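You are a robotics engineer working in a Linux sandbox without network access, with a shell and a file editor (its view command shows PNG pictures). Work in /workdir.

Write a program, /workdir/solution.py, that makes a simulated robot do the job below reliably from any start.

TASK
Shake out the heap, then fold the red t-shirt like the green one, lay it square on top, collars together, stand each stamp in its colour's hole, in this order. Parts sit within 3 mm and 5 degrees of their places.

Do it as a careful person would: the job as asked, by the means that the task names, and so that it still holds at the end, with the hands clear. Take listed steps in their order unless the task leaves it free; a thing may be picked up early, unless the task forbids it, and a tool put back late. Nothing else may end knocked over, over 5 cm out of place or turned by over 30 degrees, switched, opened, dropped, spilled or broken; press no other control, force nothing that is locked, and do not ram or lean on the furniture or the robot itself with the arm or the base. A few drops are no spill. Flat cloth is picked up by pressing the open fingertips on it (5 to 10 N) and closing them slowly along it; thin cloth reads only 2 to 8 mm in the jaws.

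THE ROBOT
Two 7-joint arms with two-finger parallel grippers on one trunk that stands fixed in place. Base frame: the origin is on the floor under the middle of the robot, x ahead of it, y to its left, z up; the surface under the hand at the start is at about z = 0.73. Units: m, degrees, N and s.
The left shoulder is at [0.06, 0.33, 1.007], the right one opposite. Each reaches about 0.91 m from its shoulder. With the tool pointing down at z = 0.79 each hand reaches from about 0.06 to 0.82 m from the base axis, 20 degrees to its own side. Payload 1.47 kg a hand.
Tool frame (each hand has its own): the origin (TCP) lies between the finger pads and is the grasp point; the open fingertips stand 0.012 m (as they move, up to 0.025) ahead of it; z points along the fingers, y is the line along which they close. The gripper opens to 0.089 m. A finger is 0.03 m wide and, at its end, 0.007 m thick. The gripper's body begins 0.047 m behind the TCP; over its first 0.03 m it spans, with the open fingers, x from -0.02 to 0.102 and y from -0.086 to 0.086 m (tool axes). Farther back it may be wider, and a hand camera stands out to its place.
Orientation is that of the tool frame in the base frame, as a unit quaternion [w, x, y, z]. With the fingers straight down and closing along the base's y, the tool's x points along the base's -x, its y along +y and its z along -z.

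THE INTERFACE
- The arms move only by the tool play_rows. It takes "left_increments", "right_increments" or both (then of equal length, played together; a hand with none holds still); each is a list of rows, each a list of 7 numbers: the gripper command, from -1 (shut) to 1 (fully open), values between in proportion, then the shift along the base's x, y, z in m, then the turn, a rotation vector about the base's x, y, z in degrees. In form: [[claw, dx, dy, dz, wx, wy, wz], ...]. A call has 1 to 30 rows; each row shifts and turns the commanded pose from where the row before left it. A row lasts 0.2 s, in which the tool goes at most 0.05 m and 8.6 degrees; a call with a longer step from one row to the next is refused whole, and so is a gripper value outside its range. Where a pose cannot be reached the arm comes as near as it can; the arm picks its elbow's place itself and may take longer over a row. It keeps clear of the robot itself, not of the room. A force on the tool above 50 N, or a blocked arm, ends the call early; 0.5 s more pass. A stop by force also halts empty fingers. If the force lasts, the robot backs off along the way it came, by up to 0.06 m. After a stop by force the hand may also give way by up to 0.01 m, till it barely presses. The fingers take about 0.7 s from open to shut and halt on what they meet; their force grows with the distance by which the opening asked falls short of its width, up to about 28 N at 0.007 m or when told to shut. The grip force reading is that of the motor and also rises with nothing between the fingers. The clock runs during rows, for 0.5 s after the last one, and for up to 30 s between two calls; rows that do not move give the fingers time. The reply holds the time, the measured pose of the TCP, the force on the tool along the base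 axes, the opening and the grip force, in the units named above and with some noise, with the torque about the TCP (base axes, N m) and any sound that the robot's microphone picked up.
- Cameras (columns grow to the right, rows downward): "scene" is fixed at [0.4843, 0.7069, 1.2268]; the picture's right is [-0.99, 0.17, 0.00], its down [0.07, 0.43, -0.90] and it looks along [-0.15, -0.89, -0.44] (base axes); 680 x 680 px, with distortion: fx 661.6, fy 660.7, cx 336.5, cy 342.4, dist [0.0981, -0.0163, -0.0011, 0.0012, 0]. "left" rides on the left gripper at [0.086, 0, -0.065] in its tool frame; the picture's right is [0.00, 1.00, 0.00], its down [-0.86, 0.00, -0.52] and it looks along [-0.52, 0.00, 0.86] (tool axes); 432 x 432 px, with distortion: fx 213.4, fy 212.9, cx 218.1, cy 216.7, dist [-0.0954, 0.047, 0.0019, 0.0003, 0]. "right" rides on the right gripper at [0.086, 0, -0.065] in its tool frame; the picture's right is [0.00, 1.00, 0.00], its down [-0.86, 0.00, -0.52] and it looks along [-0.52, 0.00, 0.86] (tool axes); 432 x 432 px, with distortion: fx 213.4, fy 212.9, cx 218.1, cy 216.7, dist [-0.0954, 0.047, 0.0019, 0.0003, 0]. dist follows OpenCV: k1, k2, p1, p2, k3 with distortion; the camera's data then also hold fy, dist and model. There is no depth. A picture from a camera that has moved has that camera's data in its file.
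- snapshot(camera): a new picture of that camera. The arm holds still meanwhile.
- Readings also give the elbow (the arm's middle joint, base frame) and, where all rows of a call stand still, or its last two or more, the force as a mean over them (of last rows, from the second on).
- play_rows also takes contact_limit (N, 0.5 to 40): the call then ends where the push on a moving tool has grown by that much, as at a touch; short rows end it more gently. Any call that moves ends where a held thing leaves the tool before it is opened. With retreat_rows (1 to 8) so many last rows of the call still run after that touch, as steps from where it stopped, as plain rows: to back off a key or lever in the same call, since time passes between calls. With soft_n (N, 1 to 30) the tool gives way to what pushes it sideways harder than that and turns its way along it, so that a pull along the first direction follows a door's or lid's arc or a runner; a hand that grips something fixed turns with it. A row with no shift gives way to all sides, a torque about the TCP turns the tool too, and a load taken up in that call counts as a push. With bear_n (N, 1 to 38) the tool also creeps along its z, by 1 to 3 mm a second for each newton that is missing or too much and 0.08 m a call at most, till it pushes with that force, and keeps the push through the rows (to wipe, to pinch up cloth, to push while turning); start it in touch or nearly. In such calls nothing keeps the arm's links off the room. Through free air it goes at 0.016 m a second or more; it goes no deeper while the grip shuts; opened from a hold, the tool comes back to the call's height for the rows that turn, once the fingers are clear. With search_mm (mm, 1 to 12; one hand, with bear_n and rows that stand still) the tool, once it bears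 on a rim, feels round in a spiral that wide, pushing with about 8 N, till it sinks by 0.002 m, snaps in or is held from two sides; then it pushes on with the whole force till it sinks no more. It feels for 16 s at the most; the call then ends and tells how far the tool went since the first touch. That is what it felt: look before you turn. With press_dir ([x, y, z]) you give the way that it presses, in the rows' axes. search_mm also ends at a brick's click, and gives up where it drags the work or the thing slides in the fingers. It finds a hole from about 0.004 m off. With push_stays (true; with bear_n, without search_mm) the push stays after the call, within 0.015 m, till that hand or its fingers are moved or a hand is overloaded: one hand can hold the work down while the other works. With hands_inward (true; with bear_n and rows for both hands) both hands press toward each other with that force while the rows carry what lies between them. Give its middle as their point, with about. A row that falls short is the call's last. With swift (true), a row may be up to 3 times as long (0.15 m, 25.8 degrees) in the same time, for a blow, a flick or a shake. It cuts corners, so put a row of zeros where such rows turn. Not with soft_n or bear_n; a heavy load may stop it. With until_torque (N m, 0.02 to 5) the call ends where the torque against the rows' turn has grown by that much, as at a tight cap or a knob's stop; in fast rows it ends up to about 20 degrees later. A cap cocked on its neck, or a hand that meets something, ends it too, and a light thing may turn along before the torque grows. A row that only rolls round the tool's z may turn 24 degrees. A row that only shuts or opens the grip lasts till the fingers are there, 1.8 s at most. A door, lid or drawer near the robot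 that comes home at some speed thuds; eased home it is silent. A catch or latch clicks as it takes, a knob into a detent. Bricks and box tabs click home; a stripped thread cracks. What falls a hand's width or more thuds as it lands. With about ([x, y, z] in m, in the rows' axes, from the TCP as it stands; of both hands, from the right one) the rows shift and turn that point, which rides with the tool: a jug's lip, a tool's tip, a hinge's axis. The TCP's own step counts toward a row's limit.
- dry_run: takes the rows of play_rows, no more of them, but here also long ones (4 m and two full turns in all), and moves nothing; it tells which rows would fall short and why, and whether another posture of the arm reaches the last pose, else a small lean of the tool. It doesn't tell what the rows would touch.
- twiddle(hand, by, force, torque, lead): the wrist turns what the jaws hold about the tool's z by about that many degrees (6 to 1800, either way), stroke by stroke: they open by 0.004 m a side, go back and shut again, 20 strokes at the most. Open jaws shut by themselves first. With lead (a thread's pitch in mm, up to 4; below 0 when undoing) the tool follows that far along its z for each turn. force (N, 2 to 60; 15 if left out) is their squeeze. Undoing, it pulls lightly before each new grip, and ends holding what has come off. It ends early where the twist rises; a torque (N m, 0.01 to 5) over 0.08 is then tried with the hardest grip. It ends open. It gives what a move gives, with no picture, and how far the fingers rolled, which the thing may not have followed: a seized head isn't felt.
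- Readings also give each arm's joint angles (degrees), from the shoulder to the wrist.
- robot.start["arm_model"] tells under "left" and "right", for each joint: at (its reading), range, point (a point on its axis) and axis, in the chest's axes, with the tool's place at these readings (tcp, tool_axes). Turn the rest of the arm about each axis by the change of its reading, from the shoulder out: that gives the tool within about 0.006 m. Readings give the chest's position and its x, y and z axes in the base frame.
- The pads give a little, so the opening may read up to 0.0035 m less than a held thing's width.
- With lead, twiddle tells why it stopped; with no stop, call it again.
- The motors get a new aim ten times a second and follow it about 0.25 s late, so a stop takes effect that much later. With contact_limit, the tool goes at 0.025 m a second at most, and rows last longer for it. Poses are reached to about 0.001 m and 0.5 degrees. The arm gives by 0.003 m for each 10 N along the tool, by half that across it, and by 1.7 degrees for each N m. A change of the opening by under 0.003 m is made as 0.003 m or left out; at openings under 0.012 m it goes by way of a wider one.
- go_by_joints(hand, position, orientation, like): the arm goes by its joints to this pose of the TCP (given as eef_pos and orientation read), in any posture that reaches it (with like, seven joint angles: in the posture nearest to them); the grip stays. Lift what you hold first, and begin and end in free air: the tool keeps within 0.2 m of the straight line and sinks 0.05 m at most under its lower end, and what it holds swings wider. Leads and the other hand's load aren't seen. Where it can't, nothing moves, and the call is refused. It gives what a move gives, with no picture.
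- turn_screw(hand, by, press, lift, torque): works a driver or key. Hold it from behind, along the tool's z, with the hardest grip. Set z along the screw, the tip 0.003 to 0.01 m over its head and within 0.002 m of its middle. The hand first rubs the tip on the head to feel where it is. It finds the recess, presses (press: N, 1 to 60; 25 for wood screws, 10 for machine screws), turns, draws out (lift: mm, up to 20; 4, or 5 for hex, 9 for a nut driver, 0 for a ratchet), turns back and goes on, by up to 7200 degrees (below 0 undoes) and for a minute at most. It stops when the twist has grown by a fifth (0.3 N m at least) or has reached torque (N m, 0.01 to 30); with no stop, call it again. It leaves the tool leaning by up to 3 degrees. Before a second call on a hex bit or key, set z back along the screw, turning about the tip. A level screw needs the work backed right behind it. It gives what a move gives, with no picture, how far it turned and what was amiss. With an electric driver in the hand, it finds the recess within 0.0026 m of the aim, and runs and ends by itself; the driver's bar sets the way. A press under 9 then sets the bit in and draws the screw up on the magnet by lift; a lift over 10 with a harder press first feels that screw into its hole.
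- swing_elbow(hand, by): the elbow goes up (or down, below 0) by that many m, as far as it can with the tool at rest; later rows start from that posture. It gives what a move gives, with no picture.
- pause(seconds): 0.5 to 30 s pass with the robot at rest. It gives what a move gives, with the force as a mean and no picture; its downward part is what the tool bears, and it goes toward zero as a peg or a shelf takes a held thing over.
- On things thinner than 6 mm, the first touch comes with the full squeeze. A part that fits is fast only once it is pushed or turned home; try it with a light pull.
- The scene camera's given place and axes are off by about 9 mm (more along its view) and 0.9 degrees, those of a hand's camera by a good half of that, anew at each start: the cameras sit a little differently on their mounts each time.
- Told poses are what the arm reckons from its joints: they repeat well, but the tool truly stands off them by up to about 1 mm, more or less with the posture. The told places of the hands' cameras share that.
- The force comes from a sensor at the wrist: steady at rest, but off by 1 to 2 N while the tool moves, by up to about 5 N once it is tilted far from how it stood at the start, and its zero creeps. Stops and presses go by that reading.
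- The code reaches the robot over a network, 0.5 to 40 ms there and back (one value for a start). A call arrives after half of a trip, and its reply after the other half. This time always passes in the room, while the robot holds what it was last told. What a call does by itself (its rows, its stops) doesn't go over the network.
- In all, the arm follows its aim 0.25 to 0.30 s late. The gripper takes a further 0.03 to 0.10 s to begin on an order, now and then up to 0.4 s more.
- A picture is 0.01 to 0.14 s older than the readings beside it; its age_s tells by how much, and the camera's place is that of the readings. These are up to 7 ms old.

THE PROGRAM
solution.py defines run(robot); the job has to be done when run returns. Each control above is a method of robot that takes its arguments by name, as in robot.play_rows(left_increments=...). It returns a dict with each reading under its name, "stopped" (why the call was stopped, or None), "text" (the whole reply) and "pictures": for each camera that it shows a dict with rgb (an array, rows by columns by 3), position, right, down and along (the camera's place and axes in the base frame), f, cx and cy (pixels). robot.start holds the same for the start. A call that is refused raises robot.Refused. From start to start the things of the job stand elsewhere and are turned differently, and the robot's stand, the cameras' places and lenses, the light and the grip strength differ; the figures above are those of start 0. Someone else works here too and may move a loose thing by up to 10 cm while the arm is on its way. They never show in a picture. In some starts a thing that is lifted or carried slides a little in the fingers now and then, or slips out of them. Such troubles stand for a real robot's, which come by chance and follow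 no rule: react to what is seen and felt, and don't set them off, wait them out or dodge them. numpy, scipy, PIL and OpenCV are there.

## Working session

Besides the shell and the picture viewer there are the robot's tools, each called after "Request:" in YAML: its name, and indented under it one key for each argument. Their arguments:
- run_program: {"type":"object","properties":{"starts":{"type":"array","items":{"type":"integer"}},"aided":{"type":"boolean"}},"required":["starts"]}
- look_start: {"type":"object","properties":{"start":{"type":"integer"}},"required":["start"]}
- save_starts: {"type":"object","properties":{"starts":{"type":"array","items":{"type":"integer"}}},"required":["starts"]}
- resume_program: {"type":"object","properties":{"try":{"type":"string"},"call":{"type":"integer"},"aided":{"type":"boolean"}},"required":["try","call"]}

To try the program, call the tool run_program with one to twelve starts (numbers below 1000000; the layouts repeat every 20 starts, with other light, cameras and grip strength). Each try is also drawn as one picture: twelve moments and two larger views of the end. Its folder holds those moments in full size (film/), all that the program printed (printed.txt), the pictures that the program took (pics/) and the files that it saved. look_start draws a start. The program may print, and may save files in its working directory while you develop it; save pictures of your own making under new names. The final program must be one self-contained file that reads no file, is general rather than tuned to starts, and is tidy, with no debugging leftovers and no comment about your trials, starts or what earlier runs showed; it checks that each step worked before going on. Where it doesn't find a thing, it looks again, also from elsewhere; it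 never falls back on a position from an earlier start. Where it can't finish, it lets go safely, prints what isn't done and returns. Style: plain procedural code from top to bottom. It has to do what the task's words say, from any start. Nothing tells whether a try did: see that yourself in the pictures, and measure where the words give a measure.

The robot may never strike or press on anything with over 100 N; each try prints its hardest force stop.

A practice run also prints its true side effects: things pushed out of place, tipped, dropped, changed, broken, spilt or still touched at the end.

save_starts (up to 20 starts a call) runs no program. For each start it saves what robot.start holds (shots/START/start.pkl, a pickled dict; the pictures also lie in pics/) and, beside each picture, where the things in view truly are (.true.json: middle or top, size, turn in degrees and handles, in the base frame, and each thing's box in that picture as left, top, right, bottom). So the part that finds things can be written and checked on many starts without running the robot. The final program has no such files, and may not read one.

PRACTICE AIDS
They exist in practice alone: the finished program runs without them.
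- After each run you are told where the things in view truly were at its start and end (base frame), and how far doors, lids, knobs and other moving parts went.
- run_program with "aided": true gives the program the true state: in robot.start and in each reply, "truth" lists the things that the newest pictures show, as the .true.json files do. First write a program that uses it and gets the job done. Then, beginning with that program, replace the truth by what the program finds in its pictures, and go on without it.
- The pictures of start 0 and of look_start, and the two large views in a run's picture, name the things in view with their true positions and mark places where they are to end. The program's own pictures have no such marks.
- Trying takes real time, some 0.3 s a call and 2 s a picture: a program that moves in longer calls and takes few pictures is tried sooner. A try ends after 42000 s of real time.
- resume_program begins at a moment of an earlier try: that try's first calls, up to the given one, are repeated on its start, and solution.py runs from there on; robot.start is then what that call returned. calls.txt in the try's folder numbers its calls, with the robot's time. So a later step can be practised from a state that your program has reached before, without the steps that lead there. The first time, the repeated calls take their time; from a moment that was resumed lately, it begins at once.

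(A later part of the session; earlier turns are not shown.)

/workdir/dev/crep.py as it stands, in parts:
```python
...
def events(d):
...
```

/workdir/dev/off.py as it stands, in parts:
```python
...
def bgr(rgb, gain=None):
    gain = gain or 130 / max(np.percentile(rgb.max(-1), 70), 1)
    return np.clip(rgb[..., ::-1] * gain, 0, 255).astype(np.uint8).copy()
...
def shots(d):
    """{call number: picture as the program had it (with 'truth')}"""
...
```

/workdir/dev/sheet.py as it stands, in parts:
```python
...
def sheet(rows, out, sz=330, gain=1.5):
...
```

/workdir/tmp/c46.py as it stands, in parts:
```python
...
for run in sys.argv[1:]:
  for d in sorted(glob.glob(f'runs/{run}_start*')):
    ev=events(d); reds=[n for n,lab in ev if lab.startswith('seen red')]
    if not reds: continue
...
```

```bash
cd /workdir; for s in 108 109; do echo == $s; awk '/HALF/{c++} c>=1&&c<=2' runs/022_start$s/log.txt | cut -c1-330 | grep -v "TRUE\|option\|look" | head -45; done
```

```text
== 108
  * HALF M 0.025 [   0.428     0.01   -115.4181] [ 0.0666 -0.0226 -0.0666 -0.0226] 0.439 0.1558
#274 play_rows n=1 t=447.9 dt=3.7 real=2 | l [0.44   0.4013 1.1001] w=0.0356 F=[-0.4, 0.5, 0.1] J=[-10, -17, 0, 113, 0, 85, -11] | r [ 0.5201 -0.2707  1.1205] w=0.0364 F=[0.4, 0.0, 0.5] J=[3, -2, 4, 94, 0, 88, 7]
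#275 go_by_joints n=0 t=451.2 dt=3.3 real=2 | l [0.3808 0.0565 0.8862] w=0.0356 F=[-0.6, 0.5, 0.9] J=[122, -50, -76, 142, -66, 58, -126]
#276 go_by_joints n=0 t=453.7 dt=2.5 real=2 | r [0.4945 0.0039 0.8858] w=0.0364 F=[0.2, 0.5, 0.4] J=[32, 23, 2, 100, 14, 63, 60]
#277 play_rows n=3 t=455.7 dt=2.0 real=2 | l [0.3807 0.057  0.8462] w=0.0356 F=[-0.4, 0.1, 0.6] J=[126, -48, -84, 143, -72, 53, -123] | r [0.494  0.0036 0.8463] w=0.0364 F=[-0.3, -0.1, 0.6] J=[31, 26, 2, 102, 14, 58, 58]
#278 SNAP left
  * differ left 0.0828
#279 SNAP right
  * differ right 0.0947
#280 play_rows n=4 t=457.3 dt=1.6 real=11 | l [0.3816 0.0557 0.7601] w=0.0361 F=[0.2, 0.6, 8.4] J=[139, -50, -104, 142, -88, 45, -113] | r [0.4952 0.0046 0.7601] w=0.0364 F=[-0.3, 0.1, 5.5] J=[31, 35, 3, 104, 16, 48, 55]
#281 play_rows n=5 t=458.9 dt=1.6 real=25 | l [0.3808 0.0574 0.769 ] w=0.0 F=[-0.6, 0.0, 0.0] J=[137, -49, -102, 143, -86, 45, -114] | r [0.4933 0.0036 0.7688] w=0.0025 F=[0.0, -0.2, 0.5] J=[31, 34, 2, 104, 15, 49, 56]
#282 play_rows n=3 t=460.4 dt=1.5 real=25 | l [0.3807 0.0574 0.769 ] w=0.04 F=[-0.5, 0.0, 0.1] J=[137, -49, -102, 143, -86, 45, -114]
#283 play_rows n=4 t=461.8 dt=1.4 real=23 | l [0.3806 0.0571 0.8706] w=0.04 F=[-0.2, 0.6, 0.2] J=[123, -49, -79, 143, -68, 55, -126]
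#284 go_by_joints n=0 t=465.1 dt=3.3 real=51 | l [0.4406 0.4002 1.0997] w=0.04 F=[-0.2, 0.2, 0.0] J=[-10, -17, -1, 113, 0, 85, -10]
#285 play_rows n=3 t=466.7 dt=1.6 real=18 | r [0.4941 0.0048 0.7694] w=0.0403 F=[0.3, 0.2, 0.8] J=[31, 34, 2, 103, 15, 49, 56]
#286 play_rows n=4 t=468.0 dt=1.3 real=9 | r [0.4938 0.0039 0.8701] w=0.0403 F=[0.0, 0.2, 0.4] J=[31, 24, 2, 100, 14, 61, 59]
#287 go_by_joints n=0 t=470.0 dt=2.0 real=1 | r [ 0.5203 -0.2707  1.1205] w=0.0403 F=[-0.3, -0.1, 0.4] J=[14, -2, -6, 94, 0, 88, 8]
  * STEP half False
#288 play_rows n=1 t=471.2 dt=1.2 real=1 | l [0.4401 0.4006 1.0999] w=0.0888 F=[0.0, 0.1, 0.3] J=[-10, -17, -1, 113, 0, 85, -10]
#289 go_by_joints n=0 t=473.2 dt=2.0 real=1 | l [0.4719 0.2171 1.2247] w=0.0888 F=[-0.3, -0.1, 0.4] J=[14, -16, 1, 96, 0, 86, 0]
#290 play_rows n=2 t=475.0 dt=1.8 real=1 | l [0.4719 0.217  1.2246] w=0.0888 F=[-0.3, 0.0, 0.5] J=[14, -16, 1, 96, 0, 86, 0]
#291 SNAP left
#292 go_by_joints n=0 t=477.0 dt=2.0 real=1 | l [0.4411 0.3999 1.0997] w=0.0888 F=[-0.3, 0.1, 0.3] J=[-10, -17, -1, 113, 0, 84, -10]
  * SEEN shirt
  * HALF M 0.025 [   0.4229   -0.0031 -116.1194] [ 0.0683 -0.0285 -0.0683 -0.0285] 0.4401 0.1405
#293 play_rows n=1 t=480.9 dt=3.9 real=2 | l [0.4404 0.4003 1.0998] w=0.0364 F=[-0.1, 0.2, 0.6] J=[-10, -17, -1, 113, 0, 84, -10] | r [ 0.5203 -0.2698  1.12  ] w=0.0364 F=[-0.1, -0.2, 0.4] J=[14, -2, -6, 94, 0, 88, 8]
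#294 go_by_joints n=0 t=484.2 dt=3.3 real=3 | l [0.3777 0.0505 0.8862] w=0.0364 F=[0.0, 0.1, 0.5] J=[119, -36, -74, 142, -56, 48, -123]
#295 go_by_joints n=0 t=485.9 dt=1.7 real=1 | r [ 0.4936 -0.0049  0.8857] w=0.0364 F=[0.0, 0.3, 0.6] J=[59, 24, -32, 102, 29, 65, 57]
#296 play_rows n=3 t=487.1 dt=1.2 real=1 | l [0.3776 0.051  0.8461] w=0.0364 F=[0.0, 0.0, 0.6] J=[125, -31, -84, 144, -59, 40, -121] | r [ 0.4932 -0.0048  0.8463] w=0.0364 F=[0.4, 0.1, 0.4] J=[58, 28, -30, 104, 31, 60, 54]
#297 SNAP left
  * differ left 0.0473
#298 SNAP right
  * differ right 0.1006
#299 play_rows n=4 t=488.7 dt=1.6 real=9 | l [0.3786 0.0495 0.76  ] w=0.0367 F=[0.4, 1.0, 8.9] J=[150, -33, -114, 142, -78, 31, -106] | r [ 0.494  -0.0048  0.7587] w=0.0364 F=[-0.2, -0.2, 4.5] J=[55, 37, -25, 106, 38, 51, 48]
#300 play_rows n=5 t=490.8 dt=2.1 real=30 | l [0.3783 0.0506 0.7688] w=0.0 F=[0.1, 0.0, 0.4] J=[147, -32, -111, 143, -76, 31, -108] | r [ 0.4934 -0.0045  0.7695] w=0.0031 F=[-0.2, 0.1, 0.9] J=[55, 35, -26, 106, 37, 52, 50]
#301 play_rows n=3 t=492.4 dt=1.6 real=19 | l [0.3783 0.0506 0.7688] w=0.04 F=[0.1, 0.2, 0.5] J=[147, -32, -111, 143, -76, 31, -108]
#302 play_rows n=4 t=493.7 dt=1.3 real=15 | l [0.3777 0.0513 0.8698] w=0.04 F=[-0.1, 0.1, 0.2] J=[119, -32, -77, 144, -55, 43, -124]
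#303 go_by_joints n=0 t=497.0 dt=3.3 real=39 | l [0.4403 0.4003 1.1002] w=0.04 F=[0.4, 0.1, 0.1] J=[-10, -18, -1, 113, 0, 84, -10]
#304 play_rows n=3 t=498.6 dt=1.6 real=18 | r [ 0.4934 -0.0046  0.7695] w=0.04 F=[-0.1, -0.1, 0.5] J=[55, 35, -26, 106, 37, 52, 50]
#305 play_rows n=4 t=499.9 dt=1.3 real=9 | r [ 0.4936 -0.0052  0.8706] w=0.04 F=[-0.1, -0.4, 0.1] J=[57, 25, -29, 103, 29, 62, 57]
#306 go_by_joints n=0 t=501.9 dt=2.0 real=1 | r [ 0.5199 -0.2707  1.1203] w=0.04 F=[0.3, 0.2, 0.1] J=[14, -2, -6, 94, 0, 88, 8]
  * STEP half False
#307 play_rows n=1 t=503.1 dt=1.2 real=1 | l [0.4402 0.4001 1.1001] w=0.0888 F=[0.0, 0.4, 0.2] J=[-10, -18, -1, 113, 0, 84, -10]
#308 go_by_joints n=0 t=505.1 dt=2.0 real=1 | l [0.4716 0.218  1.2249] w=0.0888 F=[0.2, 0.1, 0.4] J=[14, -16, 1, 95, 0, 86, 0]
#309 play_rows n=2 t=506.9 dt=1.8 real=1 | l [0.4712 0.2167 1.2248] w=0.0888 F=[0.0, 0.0, 0.1] J=[14, -16, 1, 95, 0, 86, 0]
== 109
  * HALF M 0.025 [   0.4296    0.0105 -114.2532] [ 0.0678 -0.0318 -0.0678 -0.0318] 0.4424 0.1636
#223 play_rows n=1 t=364.3 dt=4.2 real=3 | l [0.4398 0.3998 1.1001] w=0.0365 F=[0.3, 0.3, -0.7] J=[-10, -18, -1, 113, 0, 84, -10] | r [ 0.5198 -0.2704  1.1204] w=0.0365 F=[-0.3, -0.3, 0.3] J=[2, -2, 5, 94, 0, 88, 7]
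#224 go_by_joints n=0 t=367.6 dt=3.3 real=3 | l [0.3843 0.0651 0.886 ] w=0.0365 F=[0.8, 0.4, 0.2] J=[120, -50, -75, 142, -66, 58, -126]
#225 go_by_joints n=0 t=369.3 dt=1.7 real=1 | r [0.5013 0.0148 0.8862] w=0.0365 F=[-0.2, -0.2, 0.0] J=[56, 27, -28, 97, 28, 66, 58]
#226 play_rows n=3 t=370.5 dt=1.2 real=1 | l [0.3843 0.0656 0.8463] w=0.0365 F=[0.4, 0.4, 0.2] J=[124, -49, -83, 144, -72, 52, -123] | r [0.501  0.0143 0.8461] w=0.0365 F=[-0.3, -0.5, 0.2] J=[55, 30, -26, 100, 30, 61, 55]
#227 SNAP left
  * differ left 0.0947
#228 SNAP right
  * differ right 0.142
#229 play_rows n=4 t=372.1 dt=1.6 real=11 | l [0.3848 0.0648 0.76  ] w=0.0367 F=[0.5, 0.9, 7.5] J=[136, -50, -104, 143, -89, 45, -113] | r [0.5017 0.0151 0.7593] w=0.0365 F=[-0.9, -0.6, 4.0] J=[53, 39, -22, 101, 36, 52, 50]
#230 play_rows n=5 t=373.6 dt=1.5 real=30 | l [0.3838 0.0653 0.7693] w=0.0 F=[-0.2, 0.0, -0.1] J=[135, -50, -101, 143, -86, 46, -114] | r [0.5012 0.0141 0.7692] w=0.0053 F=[-0.3, -0.2, 0.4] J=[53, 38, -22, 101, 35, 53, 51]
#231 play_rows n=3 t=375.2 dt=1.6 real=29 | l [0.3839 0.0654 0.7693] w=0.04 F=[0.2, 0.0, 0.2] J=[135, -50, -101, 143, -86, 46, -114]
#232 play_rows n=4 t=376.6 dt=1.4 real=26 | l [0.3842 0.0654 0.8703] w=0.04 F=[0.5, 0.4, 0.1] J=[121, -49, -78, 143, -67, 56, -125]
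#233 go_by_joints n=0 t=379.9 dt=3.3 real=58 | l [0.4396 0.4003 1.1007] w=0.04 F=[0.0, 0.3, -0.4] J=[-10, -18, -1, 113, 0, 84, -10]
#234 play_rows n=3 t=381.5 dt=1.6 real=25 | r [0.5014 0.0143 0.7694] w=0.04 F=[-0.3, -0.6, -0.1] J=[53, 38, -22, 101, 35, 53, 51]
#235 play_rows n=4 t=382.9 dt=1.4 real=9 | r [0.5016 0.014  0.8697] w=0.04 F=[-0.5, -0.4, 0.0] J=[56, 28, -27, 98, 29, 64, 56]
#236 go_by_joints n=0 t=385.4 dt=2.5 real=2 | r [ 0.52   -0.2692  1.1196] w=0.04 F=[0.0, -0.2, 0.0] J=[14, -2, -6, 94, 0, 88, 8]
  * STEP half False
#237 play_rows n=1 t=386.9 dt=1.5 real=1 | l [0.4399 0.4004 1.1008] w=0.0887 F=[0.1, 0.4, -0.1] J=[-10, -17, -1, 113, 0, 85, -10]
#238 go_by_joints n=0 t=388.1 dt=1.2 real=1 | l [0.4752 0.2213 1.225 ] w=0.0887 F=[0.5, 0.6, 0.0] J=[14, -16, 0, 95, 0, 86, 0]
#239 play_rows n=2 t=389.1 dt=1.0 real=1 | l [0.4752 0.2224 1.2249] w=0.0887 F=[0.3, 0.5, 0.4] J=[14, -16, 0, 95, 0, 86, 0]
#240 SNAP left
#241 go_by_joints n=0 t=390.5 dt=1.4 real=1 | l [0.4397 0.4006 1.1   ] w=0.0887 F=[0.2, 0.4, -0.6] J=[-10, -18, -1, 113, 0, 84, -10]
  * SEEN shirt
  * HALF M 0.025 [   0.428     0.0087 -115.2369] [ 0.0679 -0.0292 -0.0679 -0.0292] 0.4385 0.1547
#242 play_rows n=1 t=394.4 dt=3.9 real=2 | l [0.4398 0.4004 1.1001] w=0.0355 F=[0.4, 0.0, -0.8] J=[-10, -18, -1, 113, 0, 84, -10] | r [ 0.52   -0.2701  1.1196] w=0.036 F=[-0.3, -0.4, 0.4] J=[14, -2, -6, 94, 0, 88, 8]
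#243 go_by_joints n=0 t=397.7 dt=3.3 real=2 | l [0.382  0.0617 0.8852] w=0.0355 F=[0.5, 0.4, 0.4] J=[121, -50, -76, 142, -66, 58, -127]
#244 go_by_joints n=0 t=399.5 dt=1.8 real=1 | r [0.4983 0.0093 0.8859] w=0.036 F=[-0.3, -0.3, 0.2] J=[57, 26, -29, 99, 28, 65, 58]
#245 play_rows n=3 t=400.6 dt=1.1 real=1 | l [0.3822 0.0618 0.8461] w=0.0355 F=[0.2, 0.7, 0.2] J=[125, -48, -84, 144, -71, 52, -124] | r [0.4986 0.0091 0.846 ] w=0.036 F=[-0.4, -0.3, 0.1] J=[56, 29, -27, 101, 30, 61, 56]
#246 SNAP left
  * differ left 0.071
#247 SNAP right
  * differ right 0.1065
#248 play_rows n=4 t=402.2 dt=1.6 real=10 | l [0.383  0.0613 0.7602] w=0.0365 F=[0.6, 1.3, 7.3] J=[137, -50, -104, 143, -88, 45, -114] | r [0.4991 0.0092 0.7585] w=0.0365 F=[-1.0, 0.0, 4.6] J=[54, 38, -23, 102, 36, 51, 50]
#249 play_rows n=5 t=403.8 dt=1.6 real=27 | l [0.3821 0.0619 0.7687] w=0.0027 F=[0.6, 0.8, -0.2] J=[136, -49, -102, 143, -87, 45, -115] | r [0.4986 0.0091 0.7692] w=0.0047 F=[-0.3, -0.2, 0.2] J=[54, 37, -24, 102, 36, 53, 51]
#250 play_rows n=8 t=406.1 dt=2.3 real=35 | l [0.3612 0.011  0.8612] w=0.0027 F=[0.4, 0.2, 0.3] J=[135, -48, -83, 139, -70, 56, -117] | r [ 0.4778 -0.0416  0.8606] w=0.0047 F=[-0.7, -0.5, 0.0] J=[58, 20, -31, 112, 28, 59, 53]
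  * PEEK mid
#251 SNAP scene
#252 play_rows n=5 t=407.7 dt=1.6 real=24 | l [0.4484 0.1807 0.8211] w=0.0027 F=[0.9, 0.5, 0.1] J=[106, -57, -89, 144, -78, 53, -142] | r [0.564  0.1277 0.821 ] w=0.0047 F=[-0.3, -0.2, 0.3] J=[49, 57, -22, 57, 33, 74, 66]
  * PEEK mid
#253 SNAP scene
#254 play_rows n=2 t=408.7 dt=1.0 real=16 | l [0.4781 0.2398 0.7837] w=0.0027 F=[0.7, 0.1, 0.5] J=[103, -60, -98, 141, -83, 50, -150] | r [0.5901 0.1823 0.785 ] w=0.0047 F=[-1.0, -0.3, 0.9] J=[51, 60, -19, 60, 39, 54, 63]
  * PEEK held
#255 SNAP scene
#256 play_rows n=4 t=410.6 dt=1.9 real=25 | l [0.4893 0.2612 0.7838] w=0.028 F=[0.1, 0.6, 0.3] J=[101, -60, -98, 140, -82, 50, -154] | r [0.6014 0.2053 0.7842] w=0.028 F=[-0.6, -0.6, 0.3] J=[49, 69, -19, 45, 37, 59, 68]
```

```bash
cd /workdir; awk '/^#27[0-9] /{p=1} /^#297 /{p=0} p' runs/022_start110/log.txt | cut -c1-260 | grep -v TRUE; echo ...; awk '/^#52[2-9] /{p=1} /^#536 /{p=0} p' runs/022_start110/log.txt | cut -c1-260 | grep -v TRUE; ls runs/022_start110/pics | grep png | sed -n 45,75p | tr '\n' ' '; cat dev/crep.py | head -50
```

```text
#270 play_rows n=2 t=427.4 dt=1.0 real=1 | l [0.4509 0.1516 1.2249] w=0.0884 F=[-0.2, 0.3, 0.6] J=[-11, -18, 27, 95, 10, 87, -8]
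#271 SNAP left
#272 go_by_joints n=0 t=428.7 dt=1.3 real=1 | l [0.4401 0.4011 1.0991] w=0.0884 F=[-0.7, 0.4, 0.3] J=[-10, -17, 0, 113, 0, 84, -10]
  * SEEN shirt
  * look right [ 0.3658 -0.1264] 0.0383 [  0.3107  -0.1631   1.089  213.6693  12.4838   8.316    0.0888] [-15. -57.  27. 138.  30.  83. -30.]
#273 play_rows n=1 t=430.8 dt=2.1 real=1 | r [ 0.5202 -0.2701  1.12  ] w=0.0888 F=[0.0, 0.1, -0.6] J=[10, -2, -2, 94, 0, 88, 7]
#274 go_by_joints n=0 t=432.6 dt=1.8 real=1 | r [ 0.3104 -0.1637  1.0882] w=0.0888 F=[0.5, 1.1, 0.8] J=[-16, -58, 28, 138, 31, 83, -31]
#275 play_rows n=2 t=433.6 dt=1.0 real=1 | r [ 0.3107 -0.1633  1.0889] w=0.0888 F=[0.5, 1.0, 0.8] J=[-15, -58, 28, 138, 31, 83, -31]
#276 SNAP right
#277 go_by_joints n=0 t=436.2 dt=2.6 real=2 | r [ 0.5196 -0.2694  1.1198] w=0.0888 F=[-0.1, 0.2, -0.8] J=[6, -2, 1, 94, 0, 88, 7]
  * look right [ 0.3659 -0.2664] 0.0365 [  0.3011  -0.2799   1.069  191.7592  14.6852   3.057    0.0888] [-17. -64.  15. 148.  19.  81. -21.]
#278 go_by_joints n=0 t=439.2 dt=3.0 real=2 | r [ 0.3004 -0.2798  1.0691] w=0.0888 F=[0.2, 0.7, 0.5] J=[-17, -64, 15, 148, 19, 82, -21]
#279 play_rows n=2 t=440.1 dt=0.9 real=1 | r [ 0.3004 -0.2798  1.0691] w=0.0888 F=[0.1, 0.6, 0.7] J=[-17, -64, 15, 148, 19, 82, -21]
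#280 SNAP right
#281 go_by_joints n=0 t=442.9 dt=2.8 real=2 | r [ 0.519  -0.2704  1.1202] w=0.0888 F=[0.0, 0.3, -0.3] J=[4, -2, 3, 94, 0, 88, 7]
  * SEEN green
  * FOLDED 3 (array([  0.536 ,   0.1479, 249.0736]), array([0.1693, 0.2102])) 1277
  * PILE [ 0.3648 -0.2661 -0.4247] [0.1805 0.2176]
  * option 0.0093 0.0532 {'left': (array([  0.442 ,   0.0868,   0.7602, 323.0736,  11.1917,  -8.411 ,   0.036 ]), array([-52., -33.,  82., 137.,  52.,  45., 138.])), 'right': (array([  0.5643,   0.0419,   0.7602, 151.0736, -12.2534,   6.7716,   0.036 ]), array
#282 play_rows n=1 t=446.3 dt=3.4 real=2 | l [0.4404 0.3999 1.1001] w=0.0364 F=[0.2, 0.1, 0.3] J=[-10, -17, 0, 113, 0, 85, -10] | r [ 0.5203 -0.2696  1.1203] w=0.036 F=[0.2, 0.6, -0.5] J=[4, -2, 3, 94, 0, 88, 7]
#283 go_by_joints n=0 t=449.9 dt=3.6 real=2 | l [0.4418 0.087  0.8859] w=0.0364 F=[0.0, 0.0, 0.2] J=[-52, -33, 82, 138, 52, 45, 138]
#284 go_by_joints n=0 t=452.1 dt=2.2 real=1 | r [0.5637 0.0425 0.8862] w=0.036 F=[0.3, 0.4, -0.6] J=[9, 47, 37, 71, -14, 76, 71]
#285 play_rows n=3 t=453.2 dt=1.1 real=1 | l [0.4423 0.0871 0.8465] w=0.0364 F=[0.1, -0.1, 0.7] J=[-60, -31, 92, 139, 56, 38, 135] | r [0.5641 0.0418 0.8462] w=0.036 F=[0.8, -0.1, -0.8] J=[9, 49, 36, 74, -14, 70, 70]
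#286 SNAP left
  * differ left 0.0355
#287 SNAP right
  * differ right 0.1243
#288 play_rows n=4 t=454.8 dt=1.6 real=11 | l [0.4438 0.0872 0.7639] w=0.0369 F=[-0.1, 1.6, 8.5] J=[-79, -35, 117, 137, 74, 30, 122] | r [0.5644 0.0425 0.7622] w=0.036 F=[0.2, -0.2, 3.3] J=[10, 55, 32, 76, -16, 61, 70]
#289 play_rows n=5 t=457.1 dt=2.3 real=50 | l [0.4423 0.087  0.7721] w=0.0068 F=[1.7, 0.0, 1.1] J=[-78, -34, 116, 138, 70, 29, 125] | r [0.5644 0.0424 0.7724] w=0.0052 F=[-1.0, 0.4, -0.1] J=[10, 54, 33, 77, -16, 62, 70]
#290 play_rows n=13 t=461.0 dt=3.9 real=78 | l [0.4792 0.1147 1.0562] w=0.0064 F=[0.3, -0.2, 1.0] J=[-41, -6, 58, 107, 20, 77, 86] | r [ 0.4793 -0.0151  1.0563] w=0.0048 F=[1.1, 1.8, 0.1] J=[0, 1, 33, 104, 11, 66, 128]
  * PEEK mid
#291 SNAP scene
#292 play_rows n=19 t=465.6 dt=4.6 real=90 | l [ 0.273  -0.2023  0.8013] w=0.006 F=[0.8, -0.3, 1.2] J=[23, 37, 46, 113, -30, 32, 158] | r [ 0.2758 -0.3321  0.8015] w=0.0048 F=[1.3, 1.4, 0.5] J=[-18, -28, 8, 173, 25, 44, 69]
  * PEEK held
#293 SNAP scene
#294 play_rows n=4 t=468.0 dt=2.4 real=36 | l [ 0.2482 -0.2016  0.8011] w=0.0281 F=[0.5, 0.2, 0.9] J=[24, 35, 46, 116, -30, 31, 161] | r [ 0.251  -0.3315  0.8011] w=0.0276 F=[1.4, 0.7, -0.2] J=[-18, -36, 8, 178, 24, 48, 69]
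#295 play_rows n=3 t=469.9 dt=1.9 real=12 | l [ 0.2489 -0.2013  0.8698] w=0.0281 F=[0.2, 0.2, 0.7] J=[17, 29, 55, 114, -23, 39, 157] | r [ 0.2504 -0.3312  0.8705] w=0.0276 F=[1.1, 0.6, -0.3] J=[-21, -50, 7, 172, 19, 68, 73]
#296 go_by_joints n=0 t=472.4 dt=2.5 real=2 | r [ 0.5208 -0.2693  1.1207] w=0.0276 F=[-0.1, 0.4, -0.4] J=[4, -2, 3, 94, 0, 88, 7]
...
#522 go_by_joints n=0 t=838.4 dt=3.5 real=2 | l [0.3942 0.0971 0.8864] w=0.0364 F=[-0.1, 0.2, 1.3] J=[-37, -38, 70, 146, 55, 48, 132]
#523 go_by_joints n=0 t=841.2 dt=2.8 real=2 | r [0.517  0.0382 0.8868] w=0.036 F=[1.1, 0.5, -1.4] J=[4, 39, 42, 85, -13, 70, 70]
#524 play_rows n=3 t=842.4 dt=1.2 real=1 | l [0.3941 0.0971 0.8463] w=0.0364 F=[-0.1, 0.1, 1.3] J=[-43, -33, 80, 147, 60, 40, 129] | r [0.5165 0.0378 0.8459] w=0.036 F=[1.5, 0.6, -0.9] J=[4, 42, 40, 88, -14, 65, 70]
#525 SNAP left
  * differ left 0.0473
#526 SNAP right
  * differ right 0.0769
#527 play_rows n=4 t=843.9 dt=1.5 real=10 | l [0.396  0.0977 0.7632] w=0.0369 F=[0.9, 1.3, 9.7] J=[-69, -30, 112, 146, 78, 26, 116] | r [0.5174 0.0395 0.7627] w=0.0364 F=[0.7, 0.3, 3.6] J=[7, 49, 36, 90, -17, 56, 70]
#528 play_rows n=5 t=845.6 dt=1.7 real=37 | l [0.3943 0.0965 0.772 ] w=0.006 F=[0.5, 0.3, 1.4] J=[-66, -30, 109, 146, 74, 27, 119] | r [0.5163 0.0379 0.7726] w=0.006 F=[0.6, 0.5, -1.3] J=[7, 48, 36, 90, -16, 57, 71]
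#529 play_rows n=13 t=849.6 dt=4.0 real=61 | l [0.477  0.1238 1.0564] w=0.0056 F=[0.0, -0.1, 1.0] J=[-36, -7, 53, 108, 20, 77, 85] | r [ 0.4769 -0.0119  1.0559] w=0.0056 F=[1.9, 1.1, -0.6] J=[-4, 3, 38, 102, 11, 68, 120]
  * PEEK mid
#530 SNAP scene
#531 play_rows n=19 t=854.1 dt=4.5 real=79 | l [ 0.271  -0.1996  0.8014] w=0.0056 F=[0.8, 0.6, 1.9] J=[24, 36, 44, 114, -28, 32, 156] | r [ 0.2735 -0.3344  0.8012] w=0.0056 F=[2.3, 1.1, 0.1] J=[-22, -27, 13, 172, 26, 46, 60]
  * PEEK held
#532 SNAP scene
#533 play_rows n=4 t=856.7 dt=2.6 real=34 | l [ 0.2472 -0.1992  0.8011] w=0.0276 F=[-0.1, 0.3, 1.5] J=[24, 34, 46, 117, -29, 30, 160] | r [ 0.2488 -0.3341  0.8015] w=0.0276 F=[1.9, 0.8, -0.6] J=[-22, -34, 12, 176, 25, 50, 59]
#534 play_rows n=3 t=858.0 dt=1.3 real=9 | l [ 0.2467 -0.199   0.8699] w=0.0276 F=[0.0, 0.0, 1.6] J=[19, 27, 53, 115, -20, 38, 155] | r [ 0.2485 -0.334   0.8703] w=0.0276 F=[1.7, 1.4, -0.6] J=[-24, -48, 10, 170, 20, 69, 63]
#535 go_by_joints n=0 t=860.3 dt=2.3 real=1 | r [ 0.5207 -0.2697  1.1199] w=0.0276 F=[0.4, 0.2, -1.5] J=[6, -2, 2, 94, 0, 88, 7]
217_scene.png 219_scene.png 227_left.png 233_right.png 237_right.png 244_left.png 245_right.png 250_scene.png 258_left.png 263_left.png 269_left.png 270_right.png 274_scene.png 282_left.png 289_left.png 290_right.png 294_scene.png 296_scene.png 298_scene.png 306_left.png 311_right.png 316_right.png 322_left.png 323_right.png 328_scene.png 330_scene.png 338_right.png 342_right.png 347_right.png 352_right.png 356_scene.png """Sheet of the shirt as seen after each step: crep.py RUN size first last lanes..."""
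import sys, re; sys.path.insert(0,'/workdir/dev')
from off import *
def events(d):
    out, last, step, tag = [], None, 'heap', None
    for line in open(d + '/log.txt'):
        m = re.match(r'#(\d+) SNAP (\w+)', line)
        if m:
            last = int(m[1])
            if tag: out.append((last, 'peek ' + tag + ' ' + m[2])); tag = None
        elif '* PEEK' in line: tag = line.split()[2]
        elif '* STEP' in line: w = line.split(); step = w[2] + ('' if w[3] == 'True' else ' X')
        elif '* SEEN' in line: out.append((last, 'seen ' + line.split()[2] + ' ' + step)); step = '?'
    return out
def topview(p, label, centre, half=0.33, z=0.734, res=0.0015, marks=True):
    lo, hi = np.array(centre) - half, np.array(centre) + half
    im = bgr(colours_at(p, grid(lo, hi, res), z))[::-1, ::-1].copy()
    pix = lambda q: np.round(np.c_[(hi[1] - q[:, 1]) / res, (hi[0] - q[:, 0]) / res]).astype(np.int32)
    t = p['truth'].get('red t-shirt')
    if t and marks and 'own_corners' in t:
        for q, c in zip(pix(np.array(t['own_corners'] + [t['neck']])), [(255, 255, 0)] * 2 + [(0, 255, 0)] * 2 + [(255, 0, 0)]): cv2.circle(im, tuple(q), 4, c, -1)
        label += ' %.0f%%' % (100 * t['lies_open'])
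    cv2.putText(im, label, (3, 24), 0, 0.85, (0, 255, 255), 2)
    return im, pix
if __name__ == '__main__':
    run, size, a, b = sys.argv[1], *map(int, sys.argv[2:5]); rows = []
    for k in sys.argv[5:]:
        d = f'runs/{run}_start{k}'; S = shots(d); ev = [e for e in events(d) if e[1].startswith('seen shirt')]
        rows.append([topview(S[n], f'{k}#{n} ' + lab[11:], (0.49, 0.27 - 0.15 * (int(k) % 20 == 13)), 0.36)[0] for n, lab in ev[a:b]])
    sheet(rows, 'tmp/a.png', size)
```

```bash
cd /workdir; cat > tmp/c48.py <<'E'
import sys; sys.path.insert(0,'/workdir/dev')
from crep import *
for run in sys.argv[1:]:
  for d in sorted(glob.glob(f'runs/{run}_start*')):
    ev=events(d); reds=[n for n,lab in ev if lab.startswith('seen red')]
    if not reds: continue
    S=shots(d); laid=re.findall(r'LAID \[(.*?)\] \[(.*?)\]',open(d+'/log.txt').read())
    for n,(l,b) in zip(reds,laid):
        p=S[n]; t=p['truth'].get('red t-shirt'); g=[v for k,v in p['truth'].items() if 'green t' in k]
        gy=-0.268-0.2*(int(d.split('start')[1])%20==13)
        c=np.array(t['corners'])[:,:2]-(0.367,gy)
        xs=np.sort(c[:,0]); ys=np.sort(c[:,1])
        print(d[5:].replace('_start','/').ljust(8),'f %.2f'%max(map(float,l.split())),'centre',np.array(t['centre'][:2])-(0.367,gy),'x',xs,'y',ys,'neck',np.array(t['neck'][:2])-(0.367,gy),'top',t['top_z'],'beyond',b)
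print(g)
E
python3 tmp/c48.py 022 | cut -c1-260
```

```text
022/100  f 1.18 centre [-0.021 -0.002] x [-0.116 -0.114  0.089  0.093] y [-0.089 -0.082  0.083  0.095] neck [0.084 0.   ] top 0.793 beyond  0.0076 -0.0134  0.0041  0.0145
022/100  f 0.77 centre [-0.016 -0.003] x [-0.114 -0.112  0.086  0.094] y [-0.098 -0.09   0.087  0.094] neck [0.088 0.018] top 0.788 beyond  0.0078 -0.0054  0.0021  0.0124
022/102  f 1.05 centre [-0.014 -0.003] x [-0.118 -0.113  0.089  0.093] y [-0.087 -0.072  0.078  0.086] neck [ 0.08  -0.011] top 0.797 beyond  0.0097 -0.006  -0.006   0.0137
022/102  f 1.65 centre [-0.017 -0.001] x [-0.116 -0.112  0.097  0.101] y [-0.089 -0.08   0.077  0.09 ] neck [0.08 0.01] top 0.793 beyond -0.0001 -0.0059  0.0059  0.0096
022/104  f 2.80 centre [-0.002 -0.006] x [-0.11  -0.099  0.087  0.107] y [-0.124 -0.082  0.086  0.09 ] neck [0.088 0.036] top 0.796 beyond 0.0393 0.0023 0.0179 0.0066
022/104  f 0.95 centre [-0.009 -0.001] x [-0.114 -0.103  0.09   0.099] y [-0.09  -0.081  0.081  0.098] neck [ 0.096 -0.008] top 0.792 beyond 0.0037 0.0001 0.0082 0.0075
022/107  f 1.47 centre [-0.005 -0.002] x [-0.109 -0.104  0.096  0.1  ] y [-0.099 -0.087  0.088  0.101] neck [0.09  0.017] top 0.786 beyond  0.0197 -0.002   0.014   0.0023
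022/107  f 1.36 centre [-0.008 -0.005] x [-0.113 -0.108  0.094  0.095] y [-0.094 -0.082  0.079  0.102] neck [ 0.088 -0.009] top 0.79 beyond  0.0217 -0.001   0.0082  0.007 
022/108  f 3.91 centre [0.001 0.006] x [-0.11  -0.097  0.101  0.103] y [-0.089 -0.089  0.087  0.155] neck [ 0.096 -0.033] top 0.791 beyond 0.0179 0.0179 0.0621 0.0059
022/108  f 0.94 centre [-0.016  0.   ] x [-0.116 -0.114  0.081  0.086] y [-0.101 -0.083  0.087  0.097] neck [0.096 0.015] top 0.796 beyond 0.0119 0.0009 0.0078 0.015 
022/109  f 1.23 centre [-0.01  -0.001] x [-0.116 -0.108  0.071  0.08 ] y [-0.101 -0.083  0.079  0.108] neck [0.096 0.021] top 0.789 beyond  0.0137 -0.0016  0.016   0.0103
022/109  f 1.00 centre [-0.012  0.006] x [-0.117 -0.106  0.084  0.094] y [-0.08  -0.08   0.075  0.102] neck [0.101 0.012] top 0.792 beyond -0.002  -0.0015  0.016   0.0125
022/110  f 0.67 centre [-0.013  0.003] x [-0.113 -0.11   0.079  0.096] y [-0.08  -0.078  0.082  0.096] neck [0.097 0.013] top 0.797 beyond -0.0044 -0.0013  0.006   0.0086
022/110  f 0.91 centre [-0.018  0.   ] x [-0.116 -0.114  0.077  0.085] y [-0.096 -0.079  0.087  0.088] neck [ 0.092 -0.001] top 0.792 beyond  0.0077 -0.008  -0.001   0.0143
022/111  f 1.14 centre [-0.018 -0.005] x [-0.116 -0.111  0.079  0.095] y [-0.099 -0.08   0.072  0.082] neck [0.083 0.021] top 0.792 beyond  0.0055 -0.0099  0.0077  0.0114
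022/111  f 1.57 centre [-0.021 -0.004] x [-0.121 -0.12   0.086  0.09 ] y [-0.092 -0.076  0.074  0.086] neck [0.084 0.   ] top 0.793 beyond  0.0099 -0.0156  0.0016  0.0181
022/112  f 0.86 centre [-0.009 -0.001] x [-0.111 -0.109  0.081  0.093] y [-0.101 -0.086  0.089  0.091] neck [0.103 0.02 ] top 0.792 beyond 0.0098 0.0064 0.0117 0.0065
022/114  f 0.99 centre [-0.011 -0.003] x [-0.109 -0.103  0.085  0.093] y [-0.097 -0.092  0.088  0.091] neck [0.103 0.019] top 0.797 beyond 0.0114 0.0029 0.0059 0.0083
022/114  f 1.17 centre [-0.012  0.001] x [-0.114 -0.108  0.092  0.097] y [-0.097 -0.081  0.081  0.086] neck [0.081 0.026] top 0.79 beyond  0.0036 -0.0078  0.0178  0.0106
022/116  f 1.19 centre [-0.013 -0.003] x [-0.113 -0.111  0.095  0.102] y [-0.1   -0.086  0.081  0.084] neck [0.08  0.011] top 0.792 beyond  0.0094 -0.006   0.01    0.0105
022/133  f 2.49 centre [-0.014  0.004] x [-0.12  -0.11   0.091  0.099] y [-0.081 -0.08   0.079  0.091] neck [0.087 0.038] top 0.792 beyond -0.005  -0.0063  0.0398  0.0106
022/133  f 0.74 centre [-0.009 -0.002] x [-0.11  -0.106  0.09   0.091] y [-0.095 -0.089  0.088  0.088] neck [0.103 0.014] top 0.8 beyond 0.0042 0.0027 0.0097 0.0086
[{'name': 'folded green t-shirt', 'centre': [0.367, -0.468, 0.744], 'size': [0.189, 0.229, 0.021], 'yaw': -91.0, 'tilt': 0, 'foot_top_z': [0.734, 0.755]}]
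```

```bash
cd /workdir; python3 - <<'E'
import sys; sys.path.insert(0,'/workdir/dev')
from crep import *
rows=[]
S=shots('runs/022_start110')
def im(p,label):
    a=bgr(p['rgb']); cv2.putText(a,label,(3,24),0,0.8,(0,255,255),2); return a
rows.append([im(S[n],str(n)) for n in (291,293,530,532)])
S=shots('runs/022_start108'); S2=shots('runs/022_start109')
rows.append([im(S[278],'108 278'),im(S[297],'108 297'),im(S2[227],'109 227'),im(S2[246],'109 246')])
sheet(rows,'tmp/a.png',500)
E
```

```text
(no output)
```

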